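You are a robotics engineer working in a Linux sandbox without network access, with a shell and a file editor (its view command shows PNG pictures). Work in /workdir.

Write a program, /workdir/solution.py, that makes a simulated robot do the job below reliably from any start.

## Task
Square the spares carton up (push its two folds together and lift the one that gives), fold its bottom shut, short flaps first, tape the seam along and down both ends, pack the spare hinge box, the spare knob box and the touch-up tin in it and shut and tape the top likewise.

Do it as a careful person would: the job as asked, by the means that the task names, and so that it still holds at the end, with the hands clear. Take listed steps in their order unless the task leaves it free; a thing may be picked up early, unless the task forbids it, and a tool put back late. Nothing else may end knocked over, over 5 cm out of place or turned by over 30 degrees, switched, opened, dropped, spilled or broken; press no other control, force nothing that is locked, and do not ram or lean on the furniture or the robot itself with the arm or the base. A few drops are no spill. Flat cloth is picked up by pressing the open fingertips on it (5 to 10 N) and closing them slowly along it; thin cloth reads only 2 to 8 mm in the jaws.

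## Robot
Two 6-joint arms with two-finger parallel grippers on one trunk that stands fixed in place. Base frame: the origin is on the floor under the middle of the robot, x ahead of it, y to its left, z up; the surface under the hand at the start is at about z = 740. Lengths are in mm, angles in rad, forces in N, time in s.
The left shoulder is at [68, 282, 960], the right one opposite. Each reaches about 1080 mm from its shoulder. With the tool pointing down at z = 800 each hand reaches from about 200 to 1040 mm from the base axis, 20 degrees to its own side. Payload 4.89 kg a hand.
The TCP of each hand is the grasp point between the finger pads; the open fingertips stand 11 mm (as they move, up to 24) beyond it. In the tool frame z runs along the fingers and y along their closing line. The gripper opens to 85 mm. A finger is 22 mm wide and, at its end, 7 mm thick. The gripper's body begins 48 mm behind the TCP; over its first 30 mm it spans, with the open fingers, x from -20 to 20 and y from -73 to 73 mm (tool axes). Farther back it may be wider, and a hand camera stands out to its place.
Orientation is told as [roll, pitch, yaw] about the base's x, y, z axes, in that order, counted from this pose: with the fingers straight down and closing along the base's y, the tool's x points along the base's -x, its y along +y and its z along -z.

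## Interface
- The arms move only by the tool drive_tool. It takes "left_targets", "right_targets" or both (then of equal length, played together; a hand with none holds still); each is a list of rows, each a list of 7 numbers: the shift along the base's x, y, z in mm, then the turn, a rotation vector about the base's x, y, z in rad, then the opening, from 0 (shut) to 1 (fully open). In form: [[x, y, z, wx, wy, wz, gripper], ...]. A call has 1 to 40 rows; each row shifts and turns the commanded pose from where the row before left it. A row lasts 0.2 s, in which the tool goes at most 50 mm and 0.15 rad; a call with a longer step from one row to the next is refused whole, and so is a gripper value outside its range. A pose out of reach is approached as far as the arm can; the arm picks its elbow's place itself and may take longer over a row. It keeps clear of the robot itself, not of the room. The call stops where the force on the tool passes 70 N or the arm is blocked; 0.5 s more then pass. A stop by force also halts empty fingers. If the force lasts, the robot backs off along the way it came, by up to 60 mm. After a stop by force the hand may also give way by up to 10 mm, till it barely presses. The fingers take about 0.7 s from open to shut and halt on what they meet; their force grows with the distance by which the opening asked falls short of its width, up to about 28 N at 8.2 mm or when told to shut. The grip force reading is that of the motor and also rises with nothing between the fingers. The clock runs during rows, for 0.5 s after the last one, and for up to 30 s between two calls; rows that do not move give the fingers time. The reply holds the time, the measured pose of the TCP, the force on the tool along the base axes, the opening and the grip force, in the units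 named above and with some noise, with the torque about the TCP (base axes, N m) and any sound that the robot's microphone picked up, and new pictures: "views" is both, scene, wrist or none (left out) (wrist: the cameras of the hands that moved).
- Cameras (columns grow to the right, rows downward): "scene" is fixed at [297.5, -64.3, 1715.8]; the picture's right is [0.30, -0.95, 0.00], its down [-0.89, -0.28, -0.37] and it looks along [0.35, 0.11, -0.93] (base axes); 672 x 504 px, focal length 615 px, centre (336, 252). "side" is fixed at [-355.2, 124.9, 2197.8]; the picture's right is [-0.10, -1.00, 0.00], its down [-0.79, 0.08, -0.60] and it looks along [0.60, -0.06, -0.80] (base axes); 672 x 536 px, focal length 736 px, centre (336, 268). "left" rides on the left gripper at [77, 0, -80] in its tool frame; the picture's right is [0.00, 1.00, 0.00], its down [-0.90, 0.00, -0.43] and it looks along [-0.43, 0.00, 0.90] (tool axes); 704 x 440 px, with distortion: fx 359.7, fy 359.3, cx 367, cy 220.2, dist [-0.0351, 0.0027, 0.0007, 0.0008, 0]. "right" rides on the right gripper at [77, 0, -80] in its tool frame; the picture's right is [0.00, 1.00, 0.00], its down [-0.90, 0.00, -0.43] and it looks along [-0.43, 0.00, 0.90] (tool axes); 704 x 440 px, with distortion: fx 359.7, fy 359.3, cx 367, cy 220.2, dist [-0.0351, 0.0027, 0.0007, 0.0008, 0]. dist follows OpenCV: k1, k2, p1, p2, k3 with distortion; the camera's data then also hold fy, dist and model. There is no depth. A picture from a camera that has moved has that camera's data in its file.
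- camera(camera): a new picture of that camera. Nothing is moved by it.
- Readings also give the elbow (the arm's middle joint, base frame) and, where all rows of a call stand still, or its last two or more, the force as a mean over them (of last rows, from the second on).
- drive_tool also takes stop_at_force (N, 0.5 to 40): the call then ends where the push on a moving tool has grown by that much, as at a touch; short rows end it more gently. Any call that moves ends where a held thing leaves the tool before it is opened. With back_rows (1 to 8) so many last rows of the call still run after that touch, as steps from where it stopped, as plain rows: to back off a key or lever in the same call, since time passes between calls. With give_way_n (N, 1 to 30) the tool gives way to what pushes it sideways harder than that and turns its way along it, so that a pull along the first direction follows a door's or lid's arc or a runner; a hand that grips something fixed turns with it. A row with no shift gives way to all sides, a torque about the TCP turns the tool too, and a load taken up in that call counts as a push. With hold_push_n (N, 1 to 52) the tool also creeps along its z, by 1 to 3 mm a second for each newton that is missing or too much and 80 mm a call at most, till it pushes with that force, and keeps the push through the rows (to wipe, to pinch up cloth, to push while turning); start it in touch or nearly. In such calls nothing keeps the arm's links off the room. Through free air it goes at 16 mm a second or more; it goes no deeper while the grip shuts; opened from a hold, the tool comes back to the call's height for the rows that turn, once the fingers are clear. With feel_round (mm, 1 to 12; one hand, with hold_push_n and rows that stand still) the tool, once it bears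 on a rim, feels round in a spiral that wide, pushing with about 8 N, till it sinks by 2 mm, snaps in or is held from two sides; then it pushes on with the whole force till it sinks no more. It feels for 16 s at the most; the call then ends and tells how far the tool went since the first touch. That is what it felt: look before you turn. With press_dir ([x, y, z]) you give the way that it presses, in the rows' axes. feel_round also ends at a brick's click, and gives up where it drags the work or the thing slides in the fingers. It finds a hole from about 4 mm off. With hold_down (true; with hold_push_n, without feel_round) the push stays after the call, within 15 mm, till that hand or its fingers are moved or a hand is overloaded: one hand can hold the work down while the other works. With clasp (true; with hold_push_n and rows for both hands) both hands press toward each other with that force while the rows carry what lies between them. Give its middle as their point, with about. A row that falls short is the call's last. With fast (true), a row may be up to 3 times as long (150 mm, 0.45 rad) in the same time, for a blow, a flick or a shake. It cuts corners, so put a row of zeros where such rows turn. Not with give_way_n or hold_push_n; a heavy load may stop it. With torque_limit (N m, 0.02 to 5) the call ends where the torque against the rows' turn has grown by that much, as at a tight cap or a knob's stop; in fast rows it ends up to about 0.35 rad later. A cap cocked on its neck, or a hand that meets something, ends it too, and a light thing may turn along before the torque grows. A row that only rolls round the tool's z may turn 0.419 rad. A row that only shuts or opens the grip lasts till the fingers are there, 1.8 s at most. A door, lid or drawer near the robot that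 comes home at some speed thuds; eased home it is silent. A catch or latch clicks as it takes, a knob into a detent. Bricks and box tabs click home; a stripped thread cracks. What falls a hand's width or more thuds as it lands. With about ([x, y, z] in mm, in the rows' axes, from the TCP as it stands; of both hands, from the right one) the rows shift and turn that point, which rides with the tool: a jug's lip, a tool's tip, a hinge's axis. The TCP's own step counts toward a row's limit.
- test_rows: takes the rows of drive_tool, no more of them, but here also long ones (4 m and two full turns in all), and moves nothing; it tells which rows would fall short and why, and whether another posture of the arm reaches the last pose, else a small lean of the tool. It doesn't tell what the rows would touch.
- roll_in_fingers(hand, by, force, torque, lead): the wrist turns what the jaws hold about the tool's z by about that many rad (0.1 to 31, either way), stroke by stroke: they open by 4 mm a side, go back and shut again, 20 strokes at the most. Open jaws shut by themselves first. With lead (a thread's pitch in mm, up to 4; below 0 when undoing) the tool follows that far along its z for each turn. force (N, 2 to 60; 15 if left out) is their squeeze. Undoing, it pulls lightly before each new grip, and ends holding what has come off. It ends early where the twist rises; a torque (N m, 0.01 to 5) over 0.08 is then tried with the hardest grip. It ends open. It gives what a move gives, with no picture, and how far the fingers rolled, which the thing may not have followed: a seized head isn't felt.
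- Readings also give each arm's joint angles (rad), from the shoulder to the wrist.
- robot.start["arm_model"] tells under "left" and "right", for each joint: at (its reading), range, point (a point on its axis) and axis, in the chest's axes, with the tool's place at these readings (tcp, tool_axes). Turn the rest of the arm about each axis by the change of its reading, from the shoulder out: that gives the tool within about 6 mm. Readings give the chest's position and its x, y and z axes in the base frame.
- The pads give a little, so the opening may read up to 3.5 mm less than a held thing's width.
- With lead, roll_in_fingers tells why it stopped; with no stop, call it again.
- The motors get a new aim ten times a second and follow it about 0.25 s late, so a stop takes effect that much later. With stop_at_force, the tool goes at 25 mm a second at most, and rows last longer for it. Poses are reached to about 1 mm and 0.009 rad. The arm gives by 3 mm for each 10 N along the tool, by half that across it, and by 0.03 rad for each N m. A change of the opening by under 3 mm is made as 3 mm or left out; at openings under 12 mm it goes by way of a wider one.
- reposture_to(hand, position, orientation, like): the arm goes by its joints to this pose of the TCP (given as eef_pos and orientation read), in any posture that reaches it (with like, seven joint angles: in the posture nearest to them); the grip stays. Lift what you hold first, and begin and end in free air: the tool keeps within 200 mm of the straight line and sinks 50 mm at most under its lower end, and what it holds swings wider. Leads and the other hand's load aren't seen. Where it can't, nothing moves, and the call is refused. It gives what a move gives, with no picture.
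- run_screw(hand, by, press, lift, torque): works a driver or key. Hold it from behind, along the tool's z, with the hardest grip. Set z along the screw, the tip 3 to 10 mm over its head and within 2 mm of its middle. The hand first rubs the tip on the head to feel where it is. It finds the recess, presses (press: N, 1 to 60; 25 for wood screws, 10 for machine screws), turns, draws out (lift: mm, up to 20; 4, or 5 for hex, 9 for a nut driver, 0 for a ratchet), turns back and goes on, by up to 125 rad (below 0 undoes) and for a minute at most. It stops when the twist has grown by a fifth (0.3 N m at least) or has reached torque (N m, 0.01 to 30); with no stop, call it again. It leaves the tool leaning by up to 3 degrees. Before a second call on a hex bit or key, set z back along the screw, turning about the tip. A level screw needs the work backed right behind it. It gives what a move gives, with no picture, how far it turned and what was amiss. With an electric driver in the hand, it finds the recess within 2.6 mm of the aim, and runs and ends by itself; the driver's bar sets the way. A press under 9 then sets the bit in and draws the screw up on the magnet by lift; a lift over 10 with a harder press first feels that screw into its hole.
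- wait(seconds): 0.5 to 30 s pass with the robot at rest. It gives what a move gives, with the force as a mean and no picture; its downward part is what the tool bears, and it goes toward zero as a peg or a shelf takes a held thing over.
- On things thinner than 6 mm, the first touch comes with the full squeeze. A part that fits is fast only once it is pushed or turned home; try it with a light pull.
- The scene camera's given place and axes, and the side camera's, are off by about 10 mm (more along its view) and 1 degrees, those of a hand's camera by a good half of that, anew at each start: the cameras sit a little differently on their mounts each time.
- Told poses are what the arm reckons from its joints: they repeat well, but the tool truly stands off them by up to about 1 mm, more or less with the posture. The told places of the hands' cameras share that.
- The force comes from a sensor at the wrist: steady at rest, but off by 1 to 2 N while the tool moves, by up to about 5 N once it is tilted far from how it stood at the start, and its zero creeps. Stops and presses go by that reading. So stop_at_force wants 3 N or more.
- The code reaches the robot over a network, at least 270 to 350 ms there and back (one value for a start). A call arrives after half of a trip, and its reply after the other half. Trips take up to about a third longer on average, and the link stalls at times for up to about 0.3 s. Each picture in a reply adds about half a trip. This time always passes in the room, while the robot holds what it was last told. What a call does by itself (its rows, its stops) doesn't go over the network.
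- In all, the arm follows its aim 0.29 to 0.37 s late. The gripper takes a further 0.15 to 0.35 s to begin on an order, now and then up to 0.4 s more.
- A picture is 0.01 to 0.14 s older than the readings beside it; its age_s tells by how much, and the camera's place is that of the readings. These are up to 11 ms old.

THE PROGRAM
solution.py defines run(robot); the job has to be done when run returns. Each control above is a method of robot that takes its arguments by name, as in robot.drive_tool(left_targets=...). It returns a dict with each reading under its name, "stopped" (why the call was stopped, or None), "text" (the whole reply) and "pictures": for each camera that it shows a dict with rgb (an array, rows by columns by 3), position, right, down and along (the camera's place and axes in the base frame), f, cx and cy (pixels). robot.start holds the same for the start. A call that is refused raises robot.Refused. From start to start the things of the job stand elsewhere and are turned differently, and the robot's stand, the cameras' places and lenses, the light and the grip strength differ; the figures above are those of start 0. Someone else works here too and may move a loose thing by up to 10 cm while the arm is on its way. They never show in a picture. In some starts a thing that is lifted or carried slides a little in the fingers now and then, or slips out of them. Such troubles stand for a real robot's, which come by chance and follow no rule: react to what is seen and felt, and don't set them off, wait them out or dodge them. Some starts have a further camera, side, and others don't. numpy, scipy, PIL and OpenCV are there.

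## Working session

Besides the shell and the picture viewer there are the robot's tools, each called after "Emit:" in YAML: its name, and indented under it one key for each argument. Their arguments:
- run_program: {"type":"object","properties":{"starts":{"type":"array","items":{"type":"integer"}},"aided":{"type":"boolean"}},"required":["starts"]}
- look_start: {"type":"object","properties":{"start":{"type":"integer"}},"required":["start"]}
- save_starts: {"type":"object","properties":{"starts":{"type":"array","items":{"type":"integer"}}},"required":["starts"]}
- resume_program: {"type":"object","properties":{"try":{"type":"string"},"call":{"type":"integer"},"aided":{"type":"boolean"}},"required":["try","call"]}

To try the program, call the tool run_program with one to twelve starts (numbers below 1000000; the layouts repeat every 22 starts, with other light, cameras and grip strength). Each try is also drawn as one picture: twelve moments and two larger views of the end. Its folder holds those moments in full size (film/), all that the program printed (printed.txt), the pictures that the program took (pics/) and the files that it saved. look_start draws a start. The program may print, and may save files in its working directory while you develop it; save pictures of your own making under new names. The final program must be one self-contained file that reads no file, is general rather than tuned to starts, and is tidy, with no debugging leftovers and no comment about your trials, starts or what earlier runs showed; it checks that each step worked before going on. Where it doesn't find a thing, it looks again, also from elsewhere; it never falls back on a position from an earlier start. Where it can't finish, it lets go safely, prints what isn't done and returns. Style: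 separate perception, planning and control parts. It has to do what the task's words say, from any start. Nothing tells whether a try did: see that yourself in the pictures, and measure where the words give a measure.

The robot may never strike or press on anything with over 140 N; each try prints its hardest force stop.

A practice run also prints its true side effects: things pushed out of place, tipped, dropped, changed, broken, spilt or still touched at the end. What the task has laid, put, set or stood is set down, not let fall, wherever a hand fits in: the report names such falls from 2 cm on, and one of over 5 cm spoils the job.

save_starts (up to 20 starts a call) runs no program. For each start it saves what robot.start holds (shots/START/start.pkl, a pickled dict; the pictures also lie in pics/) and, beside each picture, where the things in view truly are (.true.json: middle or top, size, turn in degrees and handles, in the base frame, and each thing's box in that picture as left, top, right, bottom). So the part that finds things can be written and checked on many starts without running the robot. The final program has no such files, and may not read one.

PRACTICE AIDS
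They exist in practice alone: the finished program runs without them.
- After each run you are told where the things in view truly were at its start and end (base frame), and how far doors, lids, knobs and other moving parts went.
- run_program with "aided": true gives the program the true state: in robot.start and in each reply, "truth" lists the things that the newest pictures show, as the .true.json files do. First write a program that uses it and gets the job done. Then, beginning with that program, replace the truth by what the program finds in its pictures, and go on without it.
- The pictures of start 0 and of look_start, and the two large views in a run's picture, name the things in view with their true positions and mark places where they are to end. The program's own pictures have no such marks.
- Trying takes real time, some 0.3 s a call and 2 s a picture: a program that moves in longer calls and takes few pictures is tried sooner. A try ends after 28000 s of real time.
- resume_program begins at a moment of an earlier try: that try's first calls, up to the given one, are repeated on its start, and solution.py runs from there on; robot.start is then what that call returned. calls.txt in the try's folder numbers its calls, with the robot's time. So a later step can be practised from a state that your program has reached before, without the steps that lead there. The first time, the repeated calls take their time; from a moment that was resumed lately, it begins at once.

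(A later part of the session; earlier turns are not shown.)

```bash
cd /workdir; cat src/c_planning.py
```

```text
# ======================================================================================
# Planning: kinematics and clearance
# ======================================================================================

JOINT_RANGE = np.array([[-2.967, 2.967], [-1.658, 1.955], [0.035, 2.862],
                        [-1.152, 4.765], [0.05, 2.967], [-3.054, 3.054]])
RIGHT_BASE = np.array([60.0, -420.0, 960.0])  # the left arm is the right one's mirror image
MIRROR = np.diag([1.0, -1.0, 1.0])
UPPER_ARM, FOREARM, WRIST_LINK, TOOL_LENGTH = 425.0, 392.0, 100.0, 242.0
SIDE_STEPS = (138.0, -131.0, 127.0)  # sideways offsets at the shoulder, elbow and wrist
FLANGE = np.array([[-1.0, 0, 0], [0, 0, 1], [0, 1, 0]])


def _about_x(a):
    c, s = math.cos(a), math.sin(a)
    return np.array([[1, 0, 0], [0, c, -s], [0, s, c]])


def _about_y(a):
    c, s = math.cos(a), math.sin(a)
    return np.array([[c, 0, s], [0, 1, 0], [-s, 0, c]])


def _about_z(a):
    c, s = math.cos(a), math.sin(a)
    return np.array([[c, -s, 0], [s, c, 0], [0, 0, 1]])


def arm_points(hand, q):
    """The corners of the arm's chain from its base to the TCP, and the tool's axes."""
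    plane = _about_z(q[0])
    upper = plane @ _about_y(q[1])
    fore = upper @ _about_y(q[2])
    wrist = fore @ _about_y(-q[3])
    R = wrist @ _about_x(-q[4]) @ _about_y(q[5]) @ FLANGE
    side = plane[:, 1]
    points = np.cumsum([RIGHT_BASE, side * SIDE_STEPS[0], upper[:, 2] * UPPER_ARM, side * SIDE_STEPS[1],
                        fore[:, 2] * FOREARM, side * SIDE_STEPS[2], wrist[:, 0] * WRIST_LINK,
                        R[:, 2] * TOOL_LENGTH], axis=0)
    return (points @ MIRROR, MIRROR @ R @ MIRROR) if hand == "left" else (points, R)


def joints_for(hand, pose):
    """The six joint angles that reach a pose with the elbow up, or None."""
    p, R = (MIRROR @ pose.p, MIRROR @ pose.R @ MIRROR) if hand == "left" else pose[:2]
    wrist = p - R[:, 2] * TOOL_LENGTH - RIGHT_BASE
    radius, side = math.hypot(wrist[0], wrist[1]), sum(SIDE_STEPS)
    if radius <= side:
        return None
    q0 = math.atan2(wrist[1], wrist[0]) - math.asin(side / radius)
    wrist, M = _about_z(-q0) @ wrist, _about_z(-q0) @ R @ FLANGE.T
    q4 = math.acos(np.clip(M[1, 1], -1, 1))
    pitch, q5 = math.atan2(-M[0, 1], -M[2, 1]), math.atan2(-M[1, 0], M[1, 2])
    x, z = wrist[0] - WRIST_LINK * math.cos(pitch), wrist[2] + WRIST_LINK * math.sin(pitch)
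    bend = (x * x + z * z - UPPER_ARM ** 2 - FOREARM ** 2) / (2 * UPPER_ARM * FOREARM)
    if abs(bend) > 1:
        return None
    q2 = math.acos(bend)
    q1 = math.atan2(x, z) - math.atan2(FOREARM * math.sin(q2), UPPER_ARM + FOREARM * bend)
    middle = JOINT_RANGE[3].mean()
    return np.array([q0, q1, q2, middle + wrap(q1 + q2 - pitch - middle), q4, q5])


def joint_margin(q):
    """How far the nearest joint is from the end of its range."""
    if q is None:
        return -1.0
    return float(min((q - JOINT_RANGE[:, 0]).min(), (JOINT_RANGE[:, 1] - q).min()))


def reaches(hand, *poses, margin=0.15):
    return all(joint_margin(joints_for(hand, pose)) >= margin for pose in poses)


def balls(a, b, radius, count):
    """A row of spheres (x, y, z, radius) from one point to another."""
    return np.column_stack([np.linspace(a, b, count), np.full(count, float(radius))])


def hand_balls(g):
    """Spheres round the gripper and its camera, in the tool's frame."""
    finger, link = 42.5 * g + 4, 39 + 11 * g
    return np.vstack([balls((0, 0, -255), (0, 0, -115), 43, 5),
                      balls((0, -link, -58), (0, link, -58), 23, 4),
                      balls((-38, 0, -100), (80, 0, -100), 26, 4),
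                      balls((0, finger, -25), (0, finger, 4), 12, 3),
                      balls((0, -finger, -25), (0, -finger, 4), 12, 3)])


def arm_balls(hand, q, g, load=None):
    """Spheres round an arm from its upper arm on; a load's spheres are given in the tool's frame."""
    points, R = arm_points(hand, q)
    tool = hand_balls(g) if load is None else np.vstack([hand_balls(g), load])
    tool[:, :3] = points[-1] + tool[:, :3] @ R.T
    return np.vstack([balls(points[1], points[2], 58, 9), balls(points[2], points[3], 60, 3),
                      balls(points[3], points[4], 44, 10), balls(points[4], points[5], 49, 4),
                      balls(points[5], points[6], 48, 3), tool])


TRUNK = np.vstack([balls((0, 0, 900), (20, 0, 1450), 50, 10), balls((60, -80, 1480), (60, 80, 1480), 75, 4),
                   balls((60, -330, 850), (60, 330, 850), 55, 12)])


def balls_gap(a, b):
    return float((np.linalg.norm(a[:, None, :3] - b[None, :, :3], axis=2) - a[:, None, 3] - b[None, :, 3]).min())


def furniture(table):
    """The leaflet, the rack behind it and the cabinet, placed from the table's near corner."""
    slope = math.atan2(96, 265)
    return {"leaflet": Block(table.at(440, 408, 125), table.R @ _about_x(-slope), np.array([260, 21, 141])),
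            "leaflet's stand": Block.on(table, (180, 420, 0), (700, 600, 230)),
            "rack": Block.on(table, (-20, 850, 0), (900, 1300, 260)),
            "cabinet": Block.on(table, (-800, 415, -740), (-110, 1300, 160))}


def table_block(table):
    return Block.on(table, (0, 0, -30), (1500, 1500, 0))


def thing_block(thing, site):
    half = np.array([thing.length, thing.width, 0]) / (2.3 if thing is TIN else 2)
    return Block.on(site.shifted(thing.middle, 0), -half, half + Z * thing.height)


def carton_block(site, form):
    corners = carton_panels(form).reshape(-1, 3)
    return Block.on(site, corners.min(axis=0), corners.max(axis=0))


def clearance(joints, openings, blocks, loads=None):
    """The smallest gap from the arms to each other, the trunk and the blocks.

    A joint near the end of its range counts as a small gap, too.
    """
    gaps, arms = [], []
    for hand, q in joints.items():
        gaps.append(150 * joint_margin(q))
        if q is not None:
            arms.append(arm_balls(hand, q, openings[hand], (loads or {}).get(hand)))
            gaps += [block.gap(arms[-1]) for block in blocks] + [balls_gap(arms[-1][9:], TRUNK)]
    if len(arms) == 2:
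        gaps.append(balls_gap(*arms))
    return min(gaps)


def pose_clearance(poses, blocks, loads=None):
    return clearance({hand: joints_for(hand, pose) for hand, pose in poses.items()},
                     {hand: 1.0 if pose.g is None else pose.g for hand, pose in poses.items()}, blocks, loads)


def first_free(hand, poses, blocks):
    """The first of the poses that leaves the arm enough room."""
    for pose in poses:
        if pose_clearance({hand: pose}, blocks) >= 15:
            return pose
    raise Trouble(f"no room for the {hand} arm")


def rest_pose(hand):
    """Out of the way, high at the robot's side."""
    side = 1 if hand == "left" else -1
    return Pose(np.array([430.0, side * 520.0, 1170.0]), TOOL_DOWN)


def plan_travel(start, goal, openings, blocks, loads):
    """Poses for both hands that lead through free air, by the joints, to the goal poses.

    start holds both hands' poses, goal those of the hands that are to move.
    """
    def raised(poses, height):
        lifted = {hand: poses[hand].moved(Z * height) for hand in goal}
        return {hand: pose if reaches(hand, pose) else poses[hand] for hand, pose in lifted.items()}

    if not all(reaches(hand, pose, margin=0.03) for hand, pose in goal.items()):
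        raise Trouble("a pose is out of reach")
    rest = {hand: rest_pose(hand) for hand in goal}
    options = [[], [raised(goal, 80)], [raised(start, 80)], [raised(start, 80), raised(goal, 80)],
               [raised(start, 180), raised(goal, 180)], [rest], [raised(start, 100), rest, raised(goal, 100)]]
    options += [[{hand: rest[hand]}, {other: goal[other]}] for hand in goal for other in goal if other != hand]
    options += [[{other: goal[other]}] for other in goal if len(goal) == 2]

    def sweep(vias):
        now, states = {hand: joints_for(hand, start[hand]) for hand in HANDS}, []
        for via in [*vias, goal]:
            then = {**now, **{hand: joints_for(hand, pose) for hand, pose in via.items()}}
            if any(q is None for q in [*now.values(), *then.values()]):
                return []
            count = 1 + int(max(np.abs(then[hand] - now[hand]).max() for hand in HANDS) / 0.12)
            states += [{hand: now[hand] + (then[hand] - now[hand]) * k / count for hand in HANDS}
                       for k in range(1, count + 1)]
            now = then
        return states

    ends = min(clearance({hand: joints_for(hand, poses[hand]) for hand in HANDS}, openings, blocks, loads)
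               for poses in (start, {**start, **goal}))
    best_gap, best = -5.0 + min(ends, 0.0), None
    for vias in options:
        states = sweep(vias)
        gap = min((clearance(state, openings, blocks, loads) for state in states), default=-math.inf)
        if gap > best_gap:
            best_gap, best = gap, states
        if best_gap >= min(25.0, ends - 2.0):
            break
    if best is None:
        raise Trouble("no free way for the arms")
    path = [{hand: arm_points(hand, state[hand]) for hand in goal} for state in best[:-1]]
    return [{hand: Pose(points[-1], R, goal[hand].g) for hand, (points, R) in step.items()} for step in path] + [goal]


# ======================================================================================
# Planning: where the hands go in each step
# ======================================================================================

ENDS = (("left", -1.0), ("right", 1.0))  # which hand works at which end of the carton
SIDES = (("left", 1.0), ("right", -1.0))  # ... and at which of its long sides


def tip_length(g):
    """How far the fingertips stand beyond the TCP at an opening."""
    return float(np.interp(g, [0.2, 0.4, 0.6, 0.8, 1.0], [24, 23, 21, 17, 11]))


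def tips_on(point, normal, R, g):
    """The pose in which the fingertips' leading edge touches a surface at this point."""
    edge = 11 * np.clip(-6 * (normal @ R[:, 0]), -1, 1)
    return Pose(point - R[:, 2] * tip_length(g) - R[:, 0] * edge, R, g)


def leaning(out, lean):
    """Fingers down, with the wrist leaning outward and the camera on the outer side."""
    return axes(-Z * math.cos(lean) - out * math.sin(lean), out)


def fold_poses(flat, gap=0.0, height=0.0, right_lean=rad(1)):
    """The fingers' flanks beside the two folds of the flat carton."""
    reach = {"left": LENGTH / 2, "right": LENGTH / 2 + WIDTH - 10 * math.tan(right_lean - rad(1))}
    poses = {}
    for hand, sign in ENDS:
        R = leaning(flat.e1 * sign, right_lean if hand == "right" else rad(1))
        tip = flat.at(sign * (reach[hand] + gap), 0, 2 + height)
        poses[hand] = Pose(tip - R[:, 2] * 23 + R[:, 0] * 11, R, 0.4)
    return poses


def opening_poses(site, angle, squeeze=0.0, ease=0.0):
    """The right hand behind the rising fold and the left at the other, with the end walls at this many degrees."""
    flat = fold_poses(site)
    fold = site.at(LENGTH / 2 + WIDTH * math.cos(rad(angle)), 0, 4 + WIDTH * math.sin(rad(angle)))
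    R = turn(site.e2, -rad(np.interp(angle, [25, 90, 150], [0, 42, 55]))) @ flat["right"].R
    aside, overlap = np.interp(angle, [6, 45], [11.5, 14]), np.interp(angle, [6, 45], [14, 10])
    right = Pose(fold + R[:, 0] * (aside - squeeze) - R[:, 2] * (overlap + ease), R, 0.4)
    tilt = turn(site.e2, -rad(np.interp(angle, [30, 100], [0, 30])))
    heel = -Z * 23 - site.e1 * 11
    left = Pose(flat["left"].p + heel - tilt @ heel + site.e1 * squeeze, tilt @ flat["left"].R, 0.4)
    return {"left": left, "right": right}


CLASP_LEAN = rad(32)
CLASP_SWING = (rad(52), rad(-38))  # where a quarter turn of the hands begins and ends
CARRY_SWING = rad(18)


def clasp_poses(site, height, swing, gaps=(0.0, 0.0), back=0.0):
    """Both hands' fingertips on the middles of the end walls; swing leans them toward the robot."""
    up, poses = turn(site.e1, swing) @ Z, {}
    for (hand, sign), gap in zip(ENDS, gaps):
        out = site.e1 * sign
        R = axes(-up * math.cos(CLASP_LEAN) - out * math.sin(CLASP_LEAN), out)
        poses[hand] = tips_on(site.at(sign * (LENGTH / 2 + BOARD + gap), 0, height), out, R, 0.8).backed(back)
    return poses


def flap_tips(crease, out, angle, radius, lean, g, gap=0.0):
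    """Fingertips on the outside of a flap that is bent inward by this many degrees from upright."""
    along = Z * math.cos(rad(angle)) - out * math.sin(rad(angle))
    normal = out * math.cos(rad(angle)) + Z * math.sin(rad(angle))
    return tips_on(crease + along * radius + normal * (BOARD + gap), normal, leaning(out, lean), g)


OVERBEND = 168.0  # degrees


def short_flap_poses(site, middle, angle, gap=0.0):
    """Both hands on the short flaps; middle is the height of the middle of the walls."""
    lean = rad(np.interp(angle, [120, 170], [25, 0]))
    return {hand: flap_tips(site.at(sign * LENGTH / 2, 0, middle + SHORT_CREASE), site.e1 * sign,
                            angle, 55, lean, 0.6, gap) for hand, sign in ENDS}


def long_flap_poses(site, middle, angle, gap=0.0):
    """Both hands on the faces of the long flaps, in line with each other."""
    return {hand: flap_tips(site.at(0, sign * WIDTH / 2, middle + LONG_CREASE), site.e2 * sign,
                            angle, 58, rad(25), 1.0, gap) for hand, sign in SIDES}


def seam_hold_pose(site, middle, gap=0.0):
    """The left hand's fingers, one on each long flap, near the left end."""
    return tips_on(site.at(-70, 0, middle + HALF_SHUT + gap), Z, leaning(-site.e1, rad(45)), 0.8)


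def side_hold_pose(site, middle, gap=0.0):
    """The left hand's fingers on the far long flap, out of the tape gun's way."""
    out = site.e2 * math.cos(rad(35)) - site.e1 * math.sin(rad(35))
    return tips_on(site.at(0, 68, middle + HALF_SHUT + gap), Z, leaning(out, rad(38)), 0.15)


GUN_SLANT = rad(48)  # the hand leans back over the handle, which then rests against the palm
GUN_IN_TOOL = axes(-Z * math.cos(GUN_SLANT) + X * math.sin(GUN_SLANT), X).T
GUN_BALLS = np.vstack([balls((-140, -16.5, 0), (-30, -16.5, 0), 18, 5), balls(ROLL, ROLL, 58, 1),
                       balls((60, -30, -15), (135, -40, -15), 18, 4)])
GUN_LOAD = np.column_stack([(GUN_BALLS[:, :3] - HANDLE) @ GUN_IN_TOOL.T, GUN_BALLS[:, 3]])
GUN_OPENING = 0.6
TILT_FIRST, TILT_LAST = 70.0, -10.0  # degrees, at the end wall where the tape begins and where it ends
TAPE_LEG = 66.0


def gun_grasp_pose(gun):
    return Pose(gun.world(HANDLE + Z * GUN_HEIGHT), gun.R @ GUN_IN_TOOL.T)


def can_grasp(grasp):
    return reaches("right", grasp, grasp.backed(90), grasp.moved(Z * 90), margin=0.25)


def gun_drag_pose(gun):
    """A grip on the end of the handle, turned as far as the arm needs to reach a gun that lies far off."""
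    butt = gun.shifted(-120, HANDLE[1])
    for yaw in (0, -5, 5, -10, 10, -15, 15, -20, -25):
        pose = Pose(butt.at(0, 0, GUN_HEIGHT), butt.shifted(0, 0, rad(yaw)).R @ GUN_IN_TOOL.T)
        if can_grasp(pose):
            return pose
    raise Trouble("the tape gun is out of reach")


def gun_rest(home, spare=0.0):
    """The place most like the gun's own at which the arm can lay it down and take it up, with reach to spare."""
    toward = unit((RIGHT_BASE - home.origin) * (1, 1, 0))
    for share in np.arange(0, 3, 0.05):
        for sign in (-1, 1):
            site = Site(home.origin + toward * 50 * share, home.yaw + sign * rad(26) * share)
            if can_grasp(gun_grasp_pose(site)):
                return Site(site.origin + toward * spare, site.yaw)
    raise Trouble("the tape gun's place is out of reach")


class Station(NamedTuple):
    """A place of the roller's middle (along the carton, height), the way off the card there, and the gun's tilt."""
    place: np.ndarray
    normal: np.ndarray
    tilt: float


def seam_stations(top):
    """The roller's way in three parts: up the right end and onto the top, along the top, and down the left end."""
    end = LENGTH / 2 + BOARD

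    def station(along, height, degrees, tilt):
        normal = np.array([math.cos(rad(degrees)), math.sin(rad(degrees))])
        return Station(np.array([along, height]) + normal * ROLLER_RADIUS, normal, tilt)

    leg, corner = np.linspace(top - TAPE_LEG, top - 6, 6), (20, 45, 70, 90)
    first = ([station(end, height, 0, TILT_FIRST) for height in leg]
             + [station(end - 1, top - 1, angle, TILT_FIRST) for angle in corner]
             + [station(along, top, 90, TILT_FIRST) for along in (112, 98, 80, 60)])
    second = [station(along, top, 90, np.interp(along, [-10, 50], [TILT_LAST, TILT_FIRST]))
              for along in (50, 38, 26, 14, 2, -10, -28, -46, -64, -82, -98, -112)]
    third = ([station(1 - end, top - 1, 180 - angle, TILT_LAST) for angle in corner[::-1]]
             + [station(-end, height, 180, TILT_LAST) for height in leg[::-1]])
    return first, second, third


def taping_pose(site, along, height, tilt):
    """The right hand's pose with the gun upright over the seam and its roller's middle at this place."""
    slope = rad(50 + tilt)
    nose = site.e1 * math.cos(slope) - Z * math.sin(slope)
    back = site.e1 * math.sin(slope) + Z * math.cos(slope)
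    gun = np.column_stack([nose, back, np.cross(nose, back)])
    return Pose(site.at(along, 0, height) + gun @ (HANDLE - ROLLER), gun @ GUN_IN_TOOL.T, 0.0)


HOVER = 80.0  # how high over its grasp the hand looks at an item
CARRY_HEIGHT = 70.0


def item_grasp_pose(place, item, height=0.0):
    """From above across the item's width; place.e1 runs along its length, on the camera's side.

    A box is taken off its middle and the tin with a leaning wrist, so that the hand fits between the long flaps.
    """
    aside, depth, lean = (0, 2, rad(19)) if item is TIN else (10, 13, 0.0)
    return Pose(place.at(aside, 0, item.height - depth + height), leaning(place.e1, lean))


def item_load(item):
    """Spheres round a held item, in the tool's frame."""
    return balls((-item.length / 2 + 16, 0, 3), (item.length / 2 - 36, 0, 3), 30, 3)


def item_opening(item):
    return (item.width + 14) / 85


def choose_grasp(item, site, blocks, hand_now):
    """The way round to take an item that leaves the hand most room, and that room."""
    yaws = np.arange(12) * math.pi / 6 if item is TIN else (site.yaw, site.yaw + math.pi)

    def room(place):
        grasp = item_grasp_pose(place, item).opened(item_opening(item))
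        gap = min(25, *(pose_clearance({"left": grasp.moved(Z * height)}, blocks) for height in (0, HOVER)))
        return gap - np.linalg.norm(turn_between(hand_now.R, grasp.R))

    place = max((Site(site.origin, yaw) for yaw in yaws), key=room)
    return place, room(place)


def packing_place(site, item):
    """Where an item lies in the carton, and how high its foot is.

    All lie across the middle, the small box on the large one, where the short flaps swing past them.
    """
    across, yaw, foot = {HINGE_BOX: (-31.5, 90, BOARD), KNOB_BOX: (-31.5, 90, BOARD + HINGE_BOX.height),
                         TIN: (53, -90, BOARD)}[item]
    return site.shifted(0, across, rad(yaw)), foot


PARKING_LANE = 90.0  # from the table's left edge; this strip leads past the leaflet


def is_parked(table, site):
    along, back, _ = table.local(site.origin)
    return along < 160 and back > 450


def parking_place(table, item, blocks):
    """The farthest free place on the strip of table to the left of the leaflet."""
    for back in range(690, 450, -10):
        place = table.shifted(PARKING_LANE, back, math.pi)
        grasp = item_grasp_pose(place, item).opened(item_opening(item))
        if pose_clearance({"left": grasp}, blocks) >= 12:
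            return place
    raise Trouble(f"no free place for the {item.name}")


CAMERA_PLACE = np.array([77.0, 0.0, -80.0])  # of a hand's camera, in the tool's frame
CLEAR_SIGHT = axes((-0.25, 0.0, 0.968), Y)  # the line of sight that passes well over the fingers


def look_pose(eye, target, right):
    """The pose that puts the hand's camera at eye, looking at target, with this way to the picture's right."""
    R = axes(target - eye, right) @ CLEAR_SIGHT.T
    return Pose(eye - R @ CAMERA_PLACE, R, 1.0)


def overhead_poses(hand, target, distance, right):
    """Poses that look down on a point: from straight above, then from farther and farther toward the shoulder."""
    shoulder = MIRROR @ RIGHT_BASE if hand == "left" else RIGHT_BASE
    home = unit((shoulder - target) * (1, 1, 0))
    for slant in np.radians([0, 8, 16, 24, 32, 40]):
        eye = target + distance * (Z * math.cos(slant) + home * math.sin(slant))
        for roll in (0, 180, 30, -30, 150, -150):
            yield look_pose(eye, target, turn(Z, rad(roll)) @ right)


def end_view_poses(hand, site, form, higher=0.0):
    """Poses that look at the hand's end of the opened carton from outside and above."""
    sign = dict(ENDS)[hand]
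    end, top = (carton_panels(form)[..., 0] * sign).max(), form.top + higher
    for out, up in ((150, 170), (115, 200), (70, 230)):
        for aside in (0, 50, -50, 100, -100):
            yield look_pose(site.at(sign * (end + out), aside, top + up), site.at(sign * end, 0, form.top - 30),
                            -site.e2 * sign)


AHEAD = Site((300, 0), rad(-45))  # round here the search for the table's corner begins
LOOKOUTS = {"left": ((170, 190), (430, 170), (90, 560)), "right": ((800, 200),)}  # places on the table


def calibration_poses(hand, table):
    """Views of the leaflet from all sides, with the wrist rolled this way and that."""
    spots = {"left": [(110, 150, 320, 90), (200, 90, 400, 30), (290, 20, 290, 0), (410, 40, 300, -60), (300, 170, 400, -90)],
             "right": [(660, 100, 320, -45), (470, 170, 420, -90), (450, 10, 290, 0), (270, 110, 340, 30), (360, 70, 400, 90)]}
    target = table.at(420, 380, 110)
    for *place, roll in spots[hand]:
        eye = table.at(*place)
        yield look_pose(eye, target, turn(target - eye, rad(roll)) @ -table.e1)


def _turning_gaps(site, blocks):
    first, last = CLASP_SWING
    yield pose_clearance(fold_poses(site, 12), blocks)
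    yield pose_clearance(clasp_poses(site, HALF_WIDE, first, (15, 85), 30), blocks)
    for height, swing in ((HALF_OPEN, first), (HALF_OPEN, last), (HALF_SHUT, last), (HALF_OPEN, CARRY_SWING)):
        yield pose_clearance(clasp_poses(site, height, swing, (15, 15), 50), blocks)
        yield pose_clearance(clasp_poses(site, height, swing), blocks)


def _taping_gaps(site, blocks):
    loads, wall = {"right": GUN_LOAD}, LENGTH / 2 + BOARD + ROLLER_RADIUS
    for middle in (HALF_OPEN, HALF_SHUT):
        top = middle + HALF_SHUT
        for along, height in ((-wall, top + 12), (-wall, top - TAPE_LEG)):
            yield 15 + pose_clearance({"left": side_hold_pose(site, middle),
                                       "right": taping_pose(site, along, height, TILT_LAST)}, blocks, loads)
        yield pose_clearance({"left": seam_hold_pose(site, middle),
                              "right": taping_pose(site, wall + 25, top - TAPE_LEG, TILT_FIRST)}, blocks, loads)
        yield pose_clearance(clasp_poses(site, middle, CARRY_SWING, (15, 15), 50), blocks)
        yield pose_clearance(short_flap_poses(site, middle, 0, 15), blocks)
        yield pose_clearance(long_flap_poses(site, middle, 0, 15), blocks)


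def choose_site(table, gaps, yaws):
    """The place near the table's front edge that leaves the arms the most room in the given poses."""
    blocks, least, best = furniture(table).values(), math.inf, None
    for along in range(180, 460, 20):
        for yaw in yaws:
            site = table.shifted(along, 140, rad(yaw))
            crowding = sum(math.exp(-gap / 8) for gap in gaps(site, blocks))
            if crowding < least:
                least, best = crowding, site
    if min(gaps(best, blocks)) < 0:
        raise Trouble("no room to work on the table")
    return best


def choose_sites(table):
    """Where the carton is squared and turned over, and where it is folded, packed and taped."""
    return choose_site(table, _turning_gaps, (-20, -27, -34)), choose_site(table, _taping_gaps, (0, 4, 8, -4))
```

```bash
cd /workdir; cat src/d_control.py
```

```text
# ======================================================================================
# Control: moving the arms
# ======================================================================================

class Slipped(Trouble):
    """A held thing left the fingers."""


class Arms:
    """Drives the hands through absolute poses and keeps the newest readings."""

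    def __init__(self, robot):
        self.robot, self.reply = robot, robot.start
        self.aim = {hand: self.pose(hand) for hand in HANDS}
        self.blocks = {}  # what travel keeps clear of, by name
        self.loads = {}  # hand -> spheres round what it holds
        self.heard = ""

    def pose(self, hand):
        R = Rotation.from_euler("xyz", self.reply[hand + "_orientation"]).as_matrix() @ TOOL_DOWN
        return Pose(np.array(self.reply[hand + "_eef_pos"], float), R, min(1.0, max(0.0, self.width(hand) / 85)))

    def width(self, hand):
        return float(self.reply[hand + "_width"])

    def force(self, hand):
        return np.array(self.reply[hand + "_contact_force"], float)

    def holds(self, hand):
        """Whether something keeps the fingers from closing as far as they are told to."""
        return self.width(hand) > max(10.0, 85 * self.aim[hand].g + 1.5)

    def forget_aims(self, hands=HANDS):
        for hand in hands:
            self.aim[hand] = self.pose(hand).opened(self.aim[hand].g)

    def _steps(self, path, step, twist):
        """The path cut into steps that are short enough for one row each."""
        now, steps = {hand: self.aim[hand] for hand in path[0]}, []
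        for poses in path:
            shifts = {hand: pose.p - now[hand].p for hand, pose in poses.items()}
            turns = {hand: turn_between(now[hand].R, pose.R) for hand, pose in poses.items()}
            count = max(1, *(math.ceil(np.linalg.norm(v) / step) for v in shifts.values()),
                        *(math.ceil(np.linalg.norm(v) / twist) for v in turns.values()))
            for k in range(1, count + 1):
                steps.append({hand: Pose(now[hand].p + shifts[hand] * k / count,
                                         Rotation.from_rotvec(turns[hand] * k / count).as_matrix() @ now[hand].R,
                                         now[hand].g if pose.g is None else pose.g) for hand, pose in poses.items()})
            now = steps[-1]
        return steps

    def _drive(self, steps, options):
        targets = {}
        for hand in steps[0]:
            poses = [self.aim[hand]] + [poses[hand] for poses in steps]
            targets[hand + "_targets"] = [
                [round(float(v), 6) for v in (*(b.p - a.p), *turn_between(a.R, b.R), b.g)]
                for a, b in zip(poses, poses[1:])]
        self.reply = self.robot.drive_tool(**targets, **options)
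        self.heard += str(self.reply.get("heard") or "")
        self.aim.update(steps[-1])
        return self.reply["stopped"]

    def move(self, path, step=45.0, twist=0.14, settle=0, touch=None):
        """Goes in straight lines through one or more sets of poses {hand: pose}.

        settle adds rows at rest, over which the force is averaged. With touch, the move ends
        where the push has grown by that much; the result tells whether it did.
        """
        steps = self._steps(path if isinstance(path, list) else [path], step, twist)
        steps += [steps[-1]] * settle
        options = {} if touch is None else {"stop_at_force": touch}
        while steps:
            stopped = self._drive(steps[:40], options)
            if not stopped:
                steps = steps[40:]
                continue
            self.forget_aims()
            if "as much as was asked" in stopped:
                return True
            if "left the tool" not in stopped:
                raise Trouble(stopped)
            if any(f"({hand} hand)" in stopped for hand in self.loads):
                raise Slipped("a held thing left the fingers")
            reached = np.argmin([sum(np.linalg.norm(pose.p - self.aim[hand].p) for hand, pose in poses.items())
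                                 for poses in steps[:40]])
            steps = self._steps(steps[reached:], step, twist)
        for hand in HANDS:
            if np.linalg.norm(self.pose(hand).p - self.aim[hand].p) > 25:
                self.forget_aims([hand])
                raise Trouble(f"the {hand} hand fell short")
        return False

    def shift(self, hand, by, **how):
        return self.move({hand: self.aim[hand].moved(by)}, **how)

    def grip(self, hand, g):
        self.move({hand: self.aim[hand].opened(g)}, settle=1)

    def travel(self, goal):
        """Goes through free air to the poses, round the known blocks."""
        openings = {hand: max(self.aim[hand].g, goal.get(hand, self.aim[hand]).g or 0.0) for hand in HANDS}
        path = plan_travel(self.aim, goal, openings, self.blocks.values(), self.loads)
        self.move(path, step=30.0 if self.loads else 45.0, settle=2)
        self.forget_aims(goal)

    def rest(self, *hands):
        goal = {hand: rest_pose(hand) for hand in hands or HANDS}
        if any(np.linalg.norm(pose.p - self.aim[hand].p) > 10 for hand, pose in goal.items()):
            self.travel(goal)

    def draw_back(self):
        """Takes both hands out of whatever they are low over: back along the fingers, then up."""
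        self.forget_aims()
        for hand in HANDS:
            pose = self.aim[hand]
            path = [pose.backed(25), pose.backed(25).moved(Z * 110)]
            if pose.p[2] < TABLE_Z + 330 and reaches(hand, *path, margin=0.05):
                self.move([{hand: pose} for pose in path], step=15)

    def press_down(self, hand, pose, push):
        """Goes to the pose and on downward until the hand pushes with this force; tells how deep it got."""
        free = self.force(hand)
        self.move({hand: pose}, step=8, settle=2)
        for _ in range(8):
            missing = push - (self.force(hand)[2] - free[2])
            if missing < 1:
                break
            self.shift(hand, -Z * min(0.6 * missing, 3.0), settle=2)
        return pose.p[2] - self.pose(hand).p[2]


# ======================================================================================
# Control: the carton
# ======================================================================================

def raised(poses, height):
    return {hand: pose.moved(Z * height) for hand, pose in poses.items()}


def feel_forces(arms):
    return {hand: arms.force(hand) for hand in HANDS}


def pinch_force(arms, site, free):
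    """How hard the hands push toward each other along the carton."""
    return np.mean([sign * (arms.force(hand) - free[hand]) @ site.e1 for hand, sign in ENDS])


def come_in(arms, poses):
    """The last stretch toward a thing, on which nothing should be touched."""
    if arms.move(poses, step=10, touch=6, settle=2):
        raise Trouble("a hand met something on its way in")


def flank_folds(arms, flat, right_lean=rad(1)):
    arms.travel(fold_poses(flat, 12, 40, right_lean))
    come_in(arms, fold_poses(flat, 12, 0, right_lean))


def slide_flat(arms, flat, site):
    """Takes the flat carton between the hands by its two folds and slides it to the site."""
    leans = [rad(lean) for lean in range(1, -40, -4)
             if reaches("right", *(fold_poses(flat, 12, height, rad(lean))["right"] for height in (0, 40)), margin=0.3)]
    if not leans:
        raise Trouble("the carton's far fold is out of reach")
    flank_folds(arms, flat, leans[0])
    arms.move(fold_poses(flat, -1, 0, leans[0]), step=4, settle=1)
    trace("pinch", arms)
    arms.move([fold_poses(flat.towards(site, k / 8), -1, 0, leans[0]) for k in range(1, 9)], step=15)
    arms.move([fold_poses(site, 10, 0, leans[0]), fold_poses(site, 10, 60, leans[0])], step=10)


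def square_up(arms, site):
    """Pushes the folds together and lifts the one that gives, past square so that it stays near it."""
    flank_folds(arms, site)
    free, squeeze = feel_forces(arms), 1.0
    arms.move(fold_poses(site, -squeeze), step=3, settle=2)
    for lift in range(2, 16, 2):
        if pinch_force(arms, site, free) < 24:
            squeeze += 1.2
        poses = fold_poses(site, -squeeze)
        arms.move({"left": poses["left"], "right": poses["right"].moved(Z * lift)}, step=1, settle=2)
        trace("squeeze", arms)
    if pinch_force(arms, site, free) < 4:
        arms.move(fold_poses(site, 10, 14), step=5)
        raise Trouble("the folds were not between the hands")
    arms.move([opening_poses(site, 12, 3), opening_poses(site, 20, 1)]
              + [opening_poses(site, angle) for angle in range(30, 101, 10)], step=10)
    trace("100", arms)
    left = arms.aim["left"]
    arms.move([{"left": left.moved(-site.e1 * 25 + Z * 8)}, {"left": left.moved(-site.e1 * 100 + Z * 100)}], step=25)
    arms.move([{"right": opening_poses(site, angle)["right"]} for angle in (110, 120, 130)], step=10, touch=12)
    trace("130", arms)
    arms.move([{"right": opening_poses(site, angle, ease=np.interp(angle, [50, 130], [6, 0]))["right"]}
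               for angle in range(120, 39, -10)], step=15)
    arms.shift("right", site.e1 * 40 + Z * 60)


def clasp(arms, site, form, swing):
    """Clasps the carton by its end walls, which squares it; returns how far the hands are told to go into them."""
    gaps = (15.0, 15.0 + 1.2 * form.middle / math.tan(rad(form.skew)))
    arms.travel(clasp_poses(site, form.middle, swing, gaps, 40))
    come_in(arms, clasp_poses(site, form.middle, swing, gaps))
    free = feel_forces(arms)
    arms.move(clasp_poses(site, form.middle, swing, (6, 6)), step=10)
    for depth in np.arange(2.0, 8.0):
        arms.move(clasp_poses(site, form.middle, swing, (-depth, -depth)), step=3, settle=2)
        if pinch_force(arms, site, free) > 8:
            trace("clasp %g" % depth, arms)
            return depth
    arms.move(clasp_poses(site, form.middle, swing, gaps), step=10)
    raise Trouble("the carton was not between the hands")


def set_carton_down(arms, site, height, swing, depth):
    arms.move(clasp_poses(site, height + 8, swing, (-depth, -depth)), step=10, settle=2)
    trace("over", arms)
    landed = arms.move(clasp_poses(site, height - 12, swing, (-depth, -depth)), step=2, touch=5)
    height = arms.pose("left").p[2] - clasp_poses(site, 0, swing)["left"].p[2]
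    trace("down %s %.1f" % (landed, height), arms)
    arms.move(clasp_poses(site, height, swing, (15, 15)), step=4)
    arms.move(clasp_poses(site, height, swing, (15, 15), 70), step=25)


def quarter_turn(arms, start, site, before, after):
    """Rolls the carton away from the robot onto its next face, and sets it down at the site."""
    first, last = CLASP_SWING
    depth = clasp(arms, start, before, first)
    path = []
    for angle in np.linspace(0, math.pi / 2, 10):
        clear = before.middle * math.cos(angle) + after.middle * math.sin(angle) + 14
        path.append(clasp_poses(start.towards(site, angle / (math.pi / 2)), clear, first - angle, (-depth, -depth)))
    arms.move(path, step=18, twist=0.09)
    set_carton_down(arms, site, after.middle, last, depth)


def carry_carton(arms, start, site, form):
    """Moves the carton to another site, just clear of the table."""
    depth = clasp(arms, start, form, CARRY_SWING)
    arms.move([clasp_poses(start.towards(site, k / 6), form.middle + 8, CARRY_SWING, (-depth, -depth)) for k in range(7)],
              step=15, twist=0.07)
    set_carton_down(arms, site, form.middle, CARRY_SWING, depth)


def fold_short_flaps(arms, site, middle):
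    """Bends both short flaps far in, so that they spring back only to about level."""
    arms.travel(raised(short_flap_poses(site, middle, 0, 14), 50))
    come_in(arms, short_flap_poses(site, middle, 0, 14))
    free = feel_forces(arms)
    arms.move([short_flap_poses(site, middle, angle) for angle in np.linspace(0, OVERBEND, 11)], step=12, settle=2)
    trace("short", arms, True)
    felt = min(np.linalg.norm(arms.force(hand) - free[hand]) for hand in HANDS)
    arms.move([short_flap_poses(site, middle, angle, 3) for angle in np.linspace(OVERBEND, 50, 6)], step=15)
    arms.move(raised(arms.aim, 80))
    trace("short off", arms, True)
    if felt < 1.5:
        raise Trouble("a short flap was not under its hand")


def fold_long_flaps(arms, site, middle):
    """Folds both long flaps at once, so that their pushes cancel."""
    arms.travel(raised(long_flap_poses(site, middle, 0, 14), 50))
    come_in(arms, long_flap_poses(site, middle, 0, 14))
    free = feel_forces(arms)
    arms.move([long_flap_poses(site, middle, angle) for angle in range(0, 91, 10)], step=8, settle=2)
    trace("long", arms, True)
    felt = max(np.linalg.norm(arms.force(hand) - free[hand]) for hand in HANDS)
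    arms.move([long_flap_poses(site, middle, angle, 2) for angle in (75, 60, 45, 30)], step=15)
    arms.move(raised(arms.aim, 60))
    trace("long off", arms, True)
    if felt > 20:
        raise Trouble("the long flaps do not go down flat")


# ======================================================================================
# Control: the things to pack
# ======================================================================================

def grip_item(arms, item, place):
    """Grips an item from the hand's place over it."""
    grasp = item_grasp_pose(place, item)
    arms.move({"left": grasp.moved(Z * 40)}, step=20)
    come_in(arms, {"left": grasp})
    arms.grip("left", (item.width - 5) / 85)
    trace("grip", arms)
    if abs(arms.width("left") - item.width + 1) > 3:
        arms.grip("left", item_opening(item))
        raise Trouble(f"the {item.name} is not between the fingers")


def lower_item(arms, way, grasp):
    """Lowers the held item through these poses to the last; tells whether it came to stand about there.

    An item that has slid in the fingers lands early.
    """
    if arms.move([{"left": pose} for pose in (*way, grasp.moved(Z * 30))], step=5, touch=6, settle=2):
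        trace("met %.1f" % (arms.pose("left").p[2] - grasp.p[2]), arms)
        return False
    landed = arms.move({"left": grasp.moved(-Z * 8)}, step=2, touch=3.5)
    trace("put %s %.1f" % (landed, arms.pose("left").p[2] - grasp.p[2]), arms)
    return landed


def let_item_go(arms, item):
    del arms.loads["left"]
    arms.grip("left", (item.width + 9) / 85)


def put_item(arms, item, place):
    grasp = item_grasp_pose(place, item)
    arms.travel({"left": grasp.moved(Z * CARRY_HEIGHT)})
    if not lower_item(arms, [], grasp):
        raise Trouble(f"the {item.name} did not come down on the table")
    let_item_go(arms, item)
    arms.move({"left": grasp.moved(Z * HOVER)}, step=25)


def pack_item(arms, item, site):
    """Sets the held item down in the carton and leaves the hand over it."""
    place, foot = packing_place(site, item)
    grasp = item_grasp_pose(place, item)
    way_in = [grasp.moved(Z * 220 + (site.origin - place.origin) / 2), grasp.moved(Z * 110)]
    arms.travel({"left": way_in[0]})
    stands = lower_item(arms, way_in[1:], grasp.moved(Z * foot))
    if stands:
        let_item_go(arms, item)
    arms.move([{"left": pose} for pose in way_in[::-1] if pose.p[2] > arms.aim["left"].p[2]], step=20, settle=1)
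    if not stands:
        raise Trouble(f"the {item.name} met something on its way into the carton")


# ======================================================================================
# Control: the tape gun
# ======================================================================================

def grip_handle(arms, grasp):
    """Grips the tape gun from the hand's place over it."""
    come_in(arms, [{"right": grasp.backed(45)}, {"right": grasp}])
    arms.grip("right", 0.0)
    trace("gun", arms)
    if abs(arms.width("right") - HANDLE_WIDTH) > 4:
        arms.grip("right", GUN_OPENING)
        raise Trouble("the tape gun's handle is not between the fingers")


def leave_handle(arms):
    arms.grip("right", GUN_OPENING)
    arms.move({"right": arms.aim["right"].backed(90)}, step=20)


def drag_gun(arms, gun):
    """Slides the tape gun, held by the end of its handle, to within reach of the working grip; tells where to."""
    site = gun_rest(gun, 20)
    arms.move({"right": gun_drag_pose(site)}, step=8, twist=0.05, settle=1)
    leave_handle(arms)
    return site


def put_gun(arms, gun):
    grasp = gun_grasp_pose(gun)
    arms.travel({"right": grasp.moved(Z * 90)})
    arms.move({"right": grasp.moved(Z * 50)}, step=15, settle=2)
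    arms.move({"right": grasp.moved(-Z * 4)}, step=3, touch=4)
    trace("gun down %.1f" % (arms.pose("right").p[2] - grasp.p[2]), arms)
    del arms.loads["right"]
    leave_handle(arms)


class Roller:
    """Keeps the tape gun's roller pressed on the carton, station by station."""

    def __init__(self, arms, site, free):
        self.arms, self.site = arms, site
        self.free = free  # the force readings in free air at the last and at the first tilt
        self.offset = np.zeros(2)  # what the felt forces have added to the stations' places
        self.station = None

    def go(self, station):
        self.station = station
        pose = taping_pose(self.site, *(station.place + self.offset), station.tilt)
        self.arms.move({"right": pose}, step=5, twist=0.07, settle=2)

    def force(self):
        """The carton's force on the roller, along the carton and upward."""
        share = (self.station.tilt - TILT_LAST) / (TILT_FIRST - TILT_LAST)
        return ((self.arms.force("right") - self.free[0] * (1 - share) - self.free[1] * share) @ self.site.R)[[0, 2]]

    def push(self):
        return float(self.force() @ self.station.normal)

    def press(self, push):
        """Moves in or out at the present station until the roller pushes with about this force."""
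        normal = self.station.normal
        on_edge = abs(normal[0] * normal[1]) > 0.1
        deepest = self.offset @ normal - 5 if on_edge else -32
        for _ in range(18):
            excess = self.push() - push
            if normal[0] < -0.5 and self.force()[1] > 5 + push * normal[1]:  # still hangs on the top's edge
                self.offset = self.offset + (-3, 0)
            else:
                self.offset = self.offset + normal * np.clip(0.8 * excess, -2.5, 3.0)
                if abs(excess) < 1.5:
                    return
            self.go(self.station)
            if self.offset @ normal < deepest:
                break
        if self.push() < 2.5 and not on_edge:
            raise Trouble("the tape gun's roller does not meet the carton")

    def roll(self, stations, push=4.6):
        """Rolls through the stations; a stretch on which the push was lost is gone over again."""
        for station in stations:
            before = self.station
            self.go(station)
            lost = self.push() < 1.5 and station.normal @ before.normal > 0.99
            note_roll(self)
            self.press(push)
            if lost:
                self.go(before)
                self.go(station)


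def start_tape(roller, leg):
    """Presses the tape's end on the wall and rolls upward, harder each time, until the tape is heard to unwind."""
    for push in (6.5, 7.5, 8.5):
        roller.arms.heard = ""
        roller.go(leg[0])
        roller.press(push)
        roller.roll(leg[1:], push)
        if "rip" in roller.arms.heard:
            return
    raise Trouble("the tape does not stick")


def cut_tape(roller):
    """Tips the gun onto its blade until the tape is heard to part."""
    roller.arms.heard = ""
    for tilt in np.arange(TILT_LAST + 3, 16, 3):
        roller.go(roller.station._replace(tilt=tilt))
        note_roll(roller)
        if "snap" in roller.arms.heard:
            break
        if roller.push() > 8:
            roller.press(6.0)
    trace("cut %g %s" % (roller.station.tilt, roller.arms.heard), roller.arms)


def tape_seam(arms, site, middle):
    """Lays one strip from the right end wall over the seam and down the left one, and cuts it."""
    top, end = middle + HALF_SHUT, LENGTH / 2 + BOARD
    first, second, third = seam_stations(top)
    free = []
    for tilt in (TILT_LAST, TILT_FIRST):
        arms.travel({"right": taping_pose(site, end + 45, top + 110, tilt)})
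        free.append(arms.force("right"))
    arms.travel({"left": seam_hold_pose(site, middle, 85)})
    sunk = arms.press_down("left", seam_hold_pose(site, middle, -6), 17)
    trace("seam held %.1f" % sunk, arms, True)
    if abs(sunk) > 10:
        raise Trouble("the flaps are not under the left hand")
    come_in(arms, {"right": taping_pose(site, end + 45, top - TAPE_LEG, TILT_FIRST)})
    roller = Roller(arms, site, free)
    try:
        roller.offset[:] = 12, -3
        start_tape(roller, first[:4])
        roller.roll(first[4:])
        trace("top", arms, True)
        arms.shift("left", Z * 30, step=10)
        arms.move({"left": side_hold_pose(site, middle, 30)}, step=20, twist=0.1, settle=2)
        arms.press_down("left", side_hold_pose(site, middle), 14)
        trace("side held", arms, True)
        roller.offset[0] = -1
        roller.roll(second)
        roller.roll(third, 4.0)
        cut_tape(roller)
    finally:
        if roller.station and "right" in arms.loads:
            along, height = roller.station.place + roller.station.normal * 25
            arms.move([{"right": taping_pose(site, along, z, roller.station.tilt)} for z in (height + 5, top + 70)], step=15)
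    arms.move({"left": side_hold_pose(site, middle, 30).backed(60)}, step=15)
```

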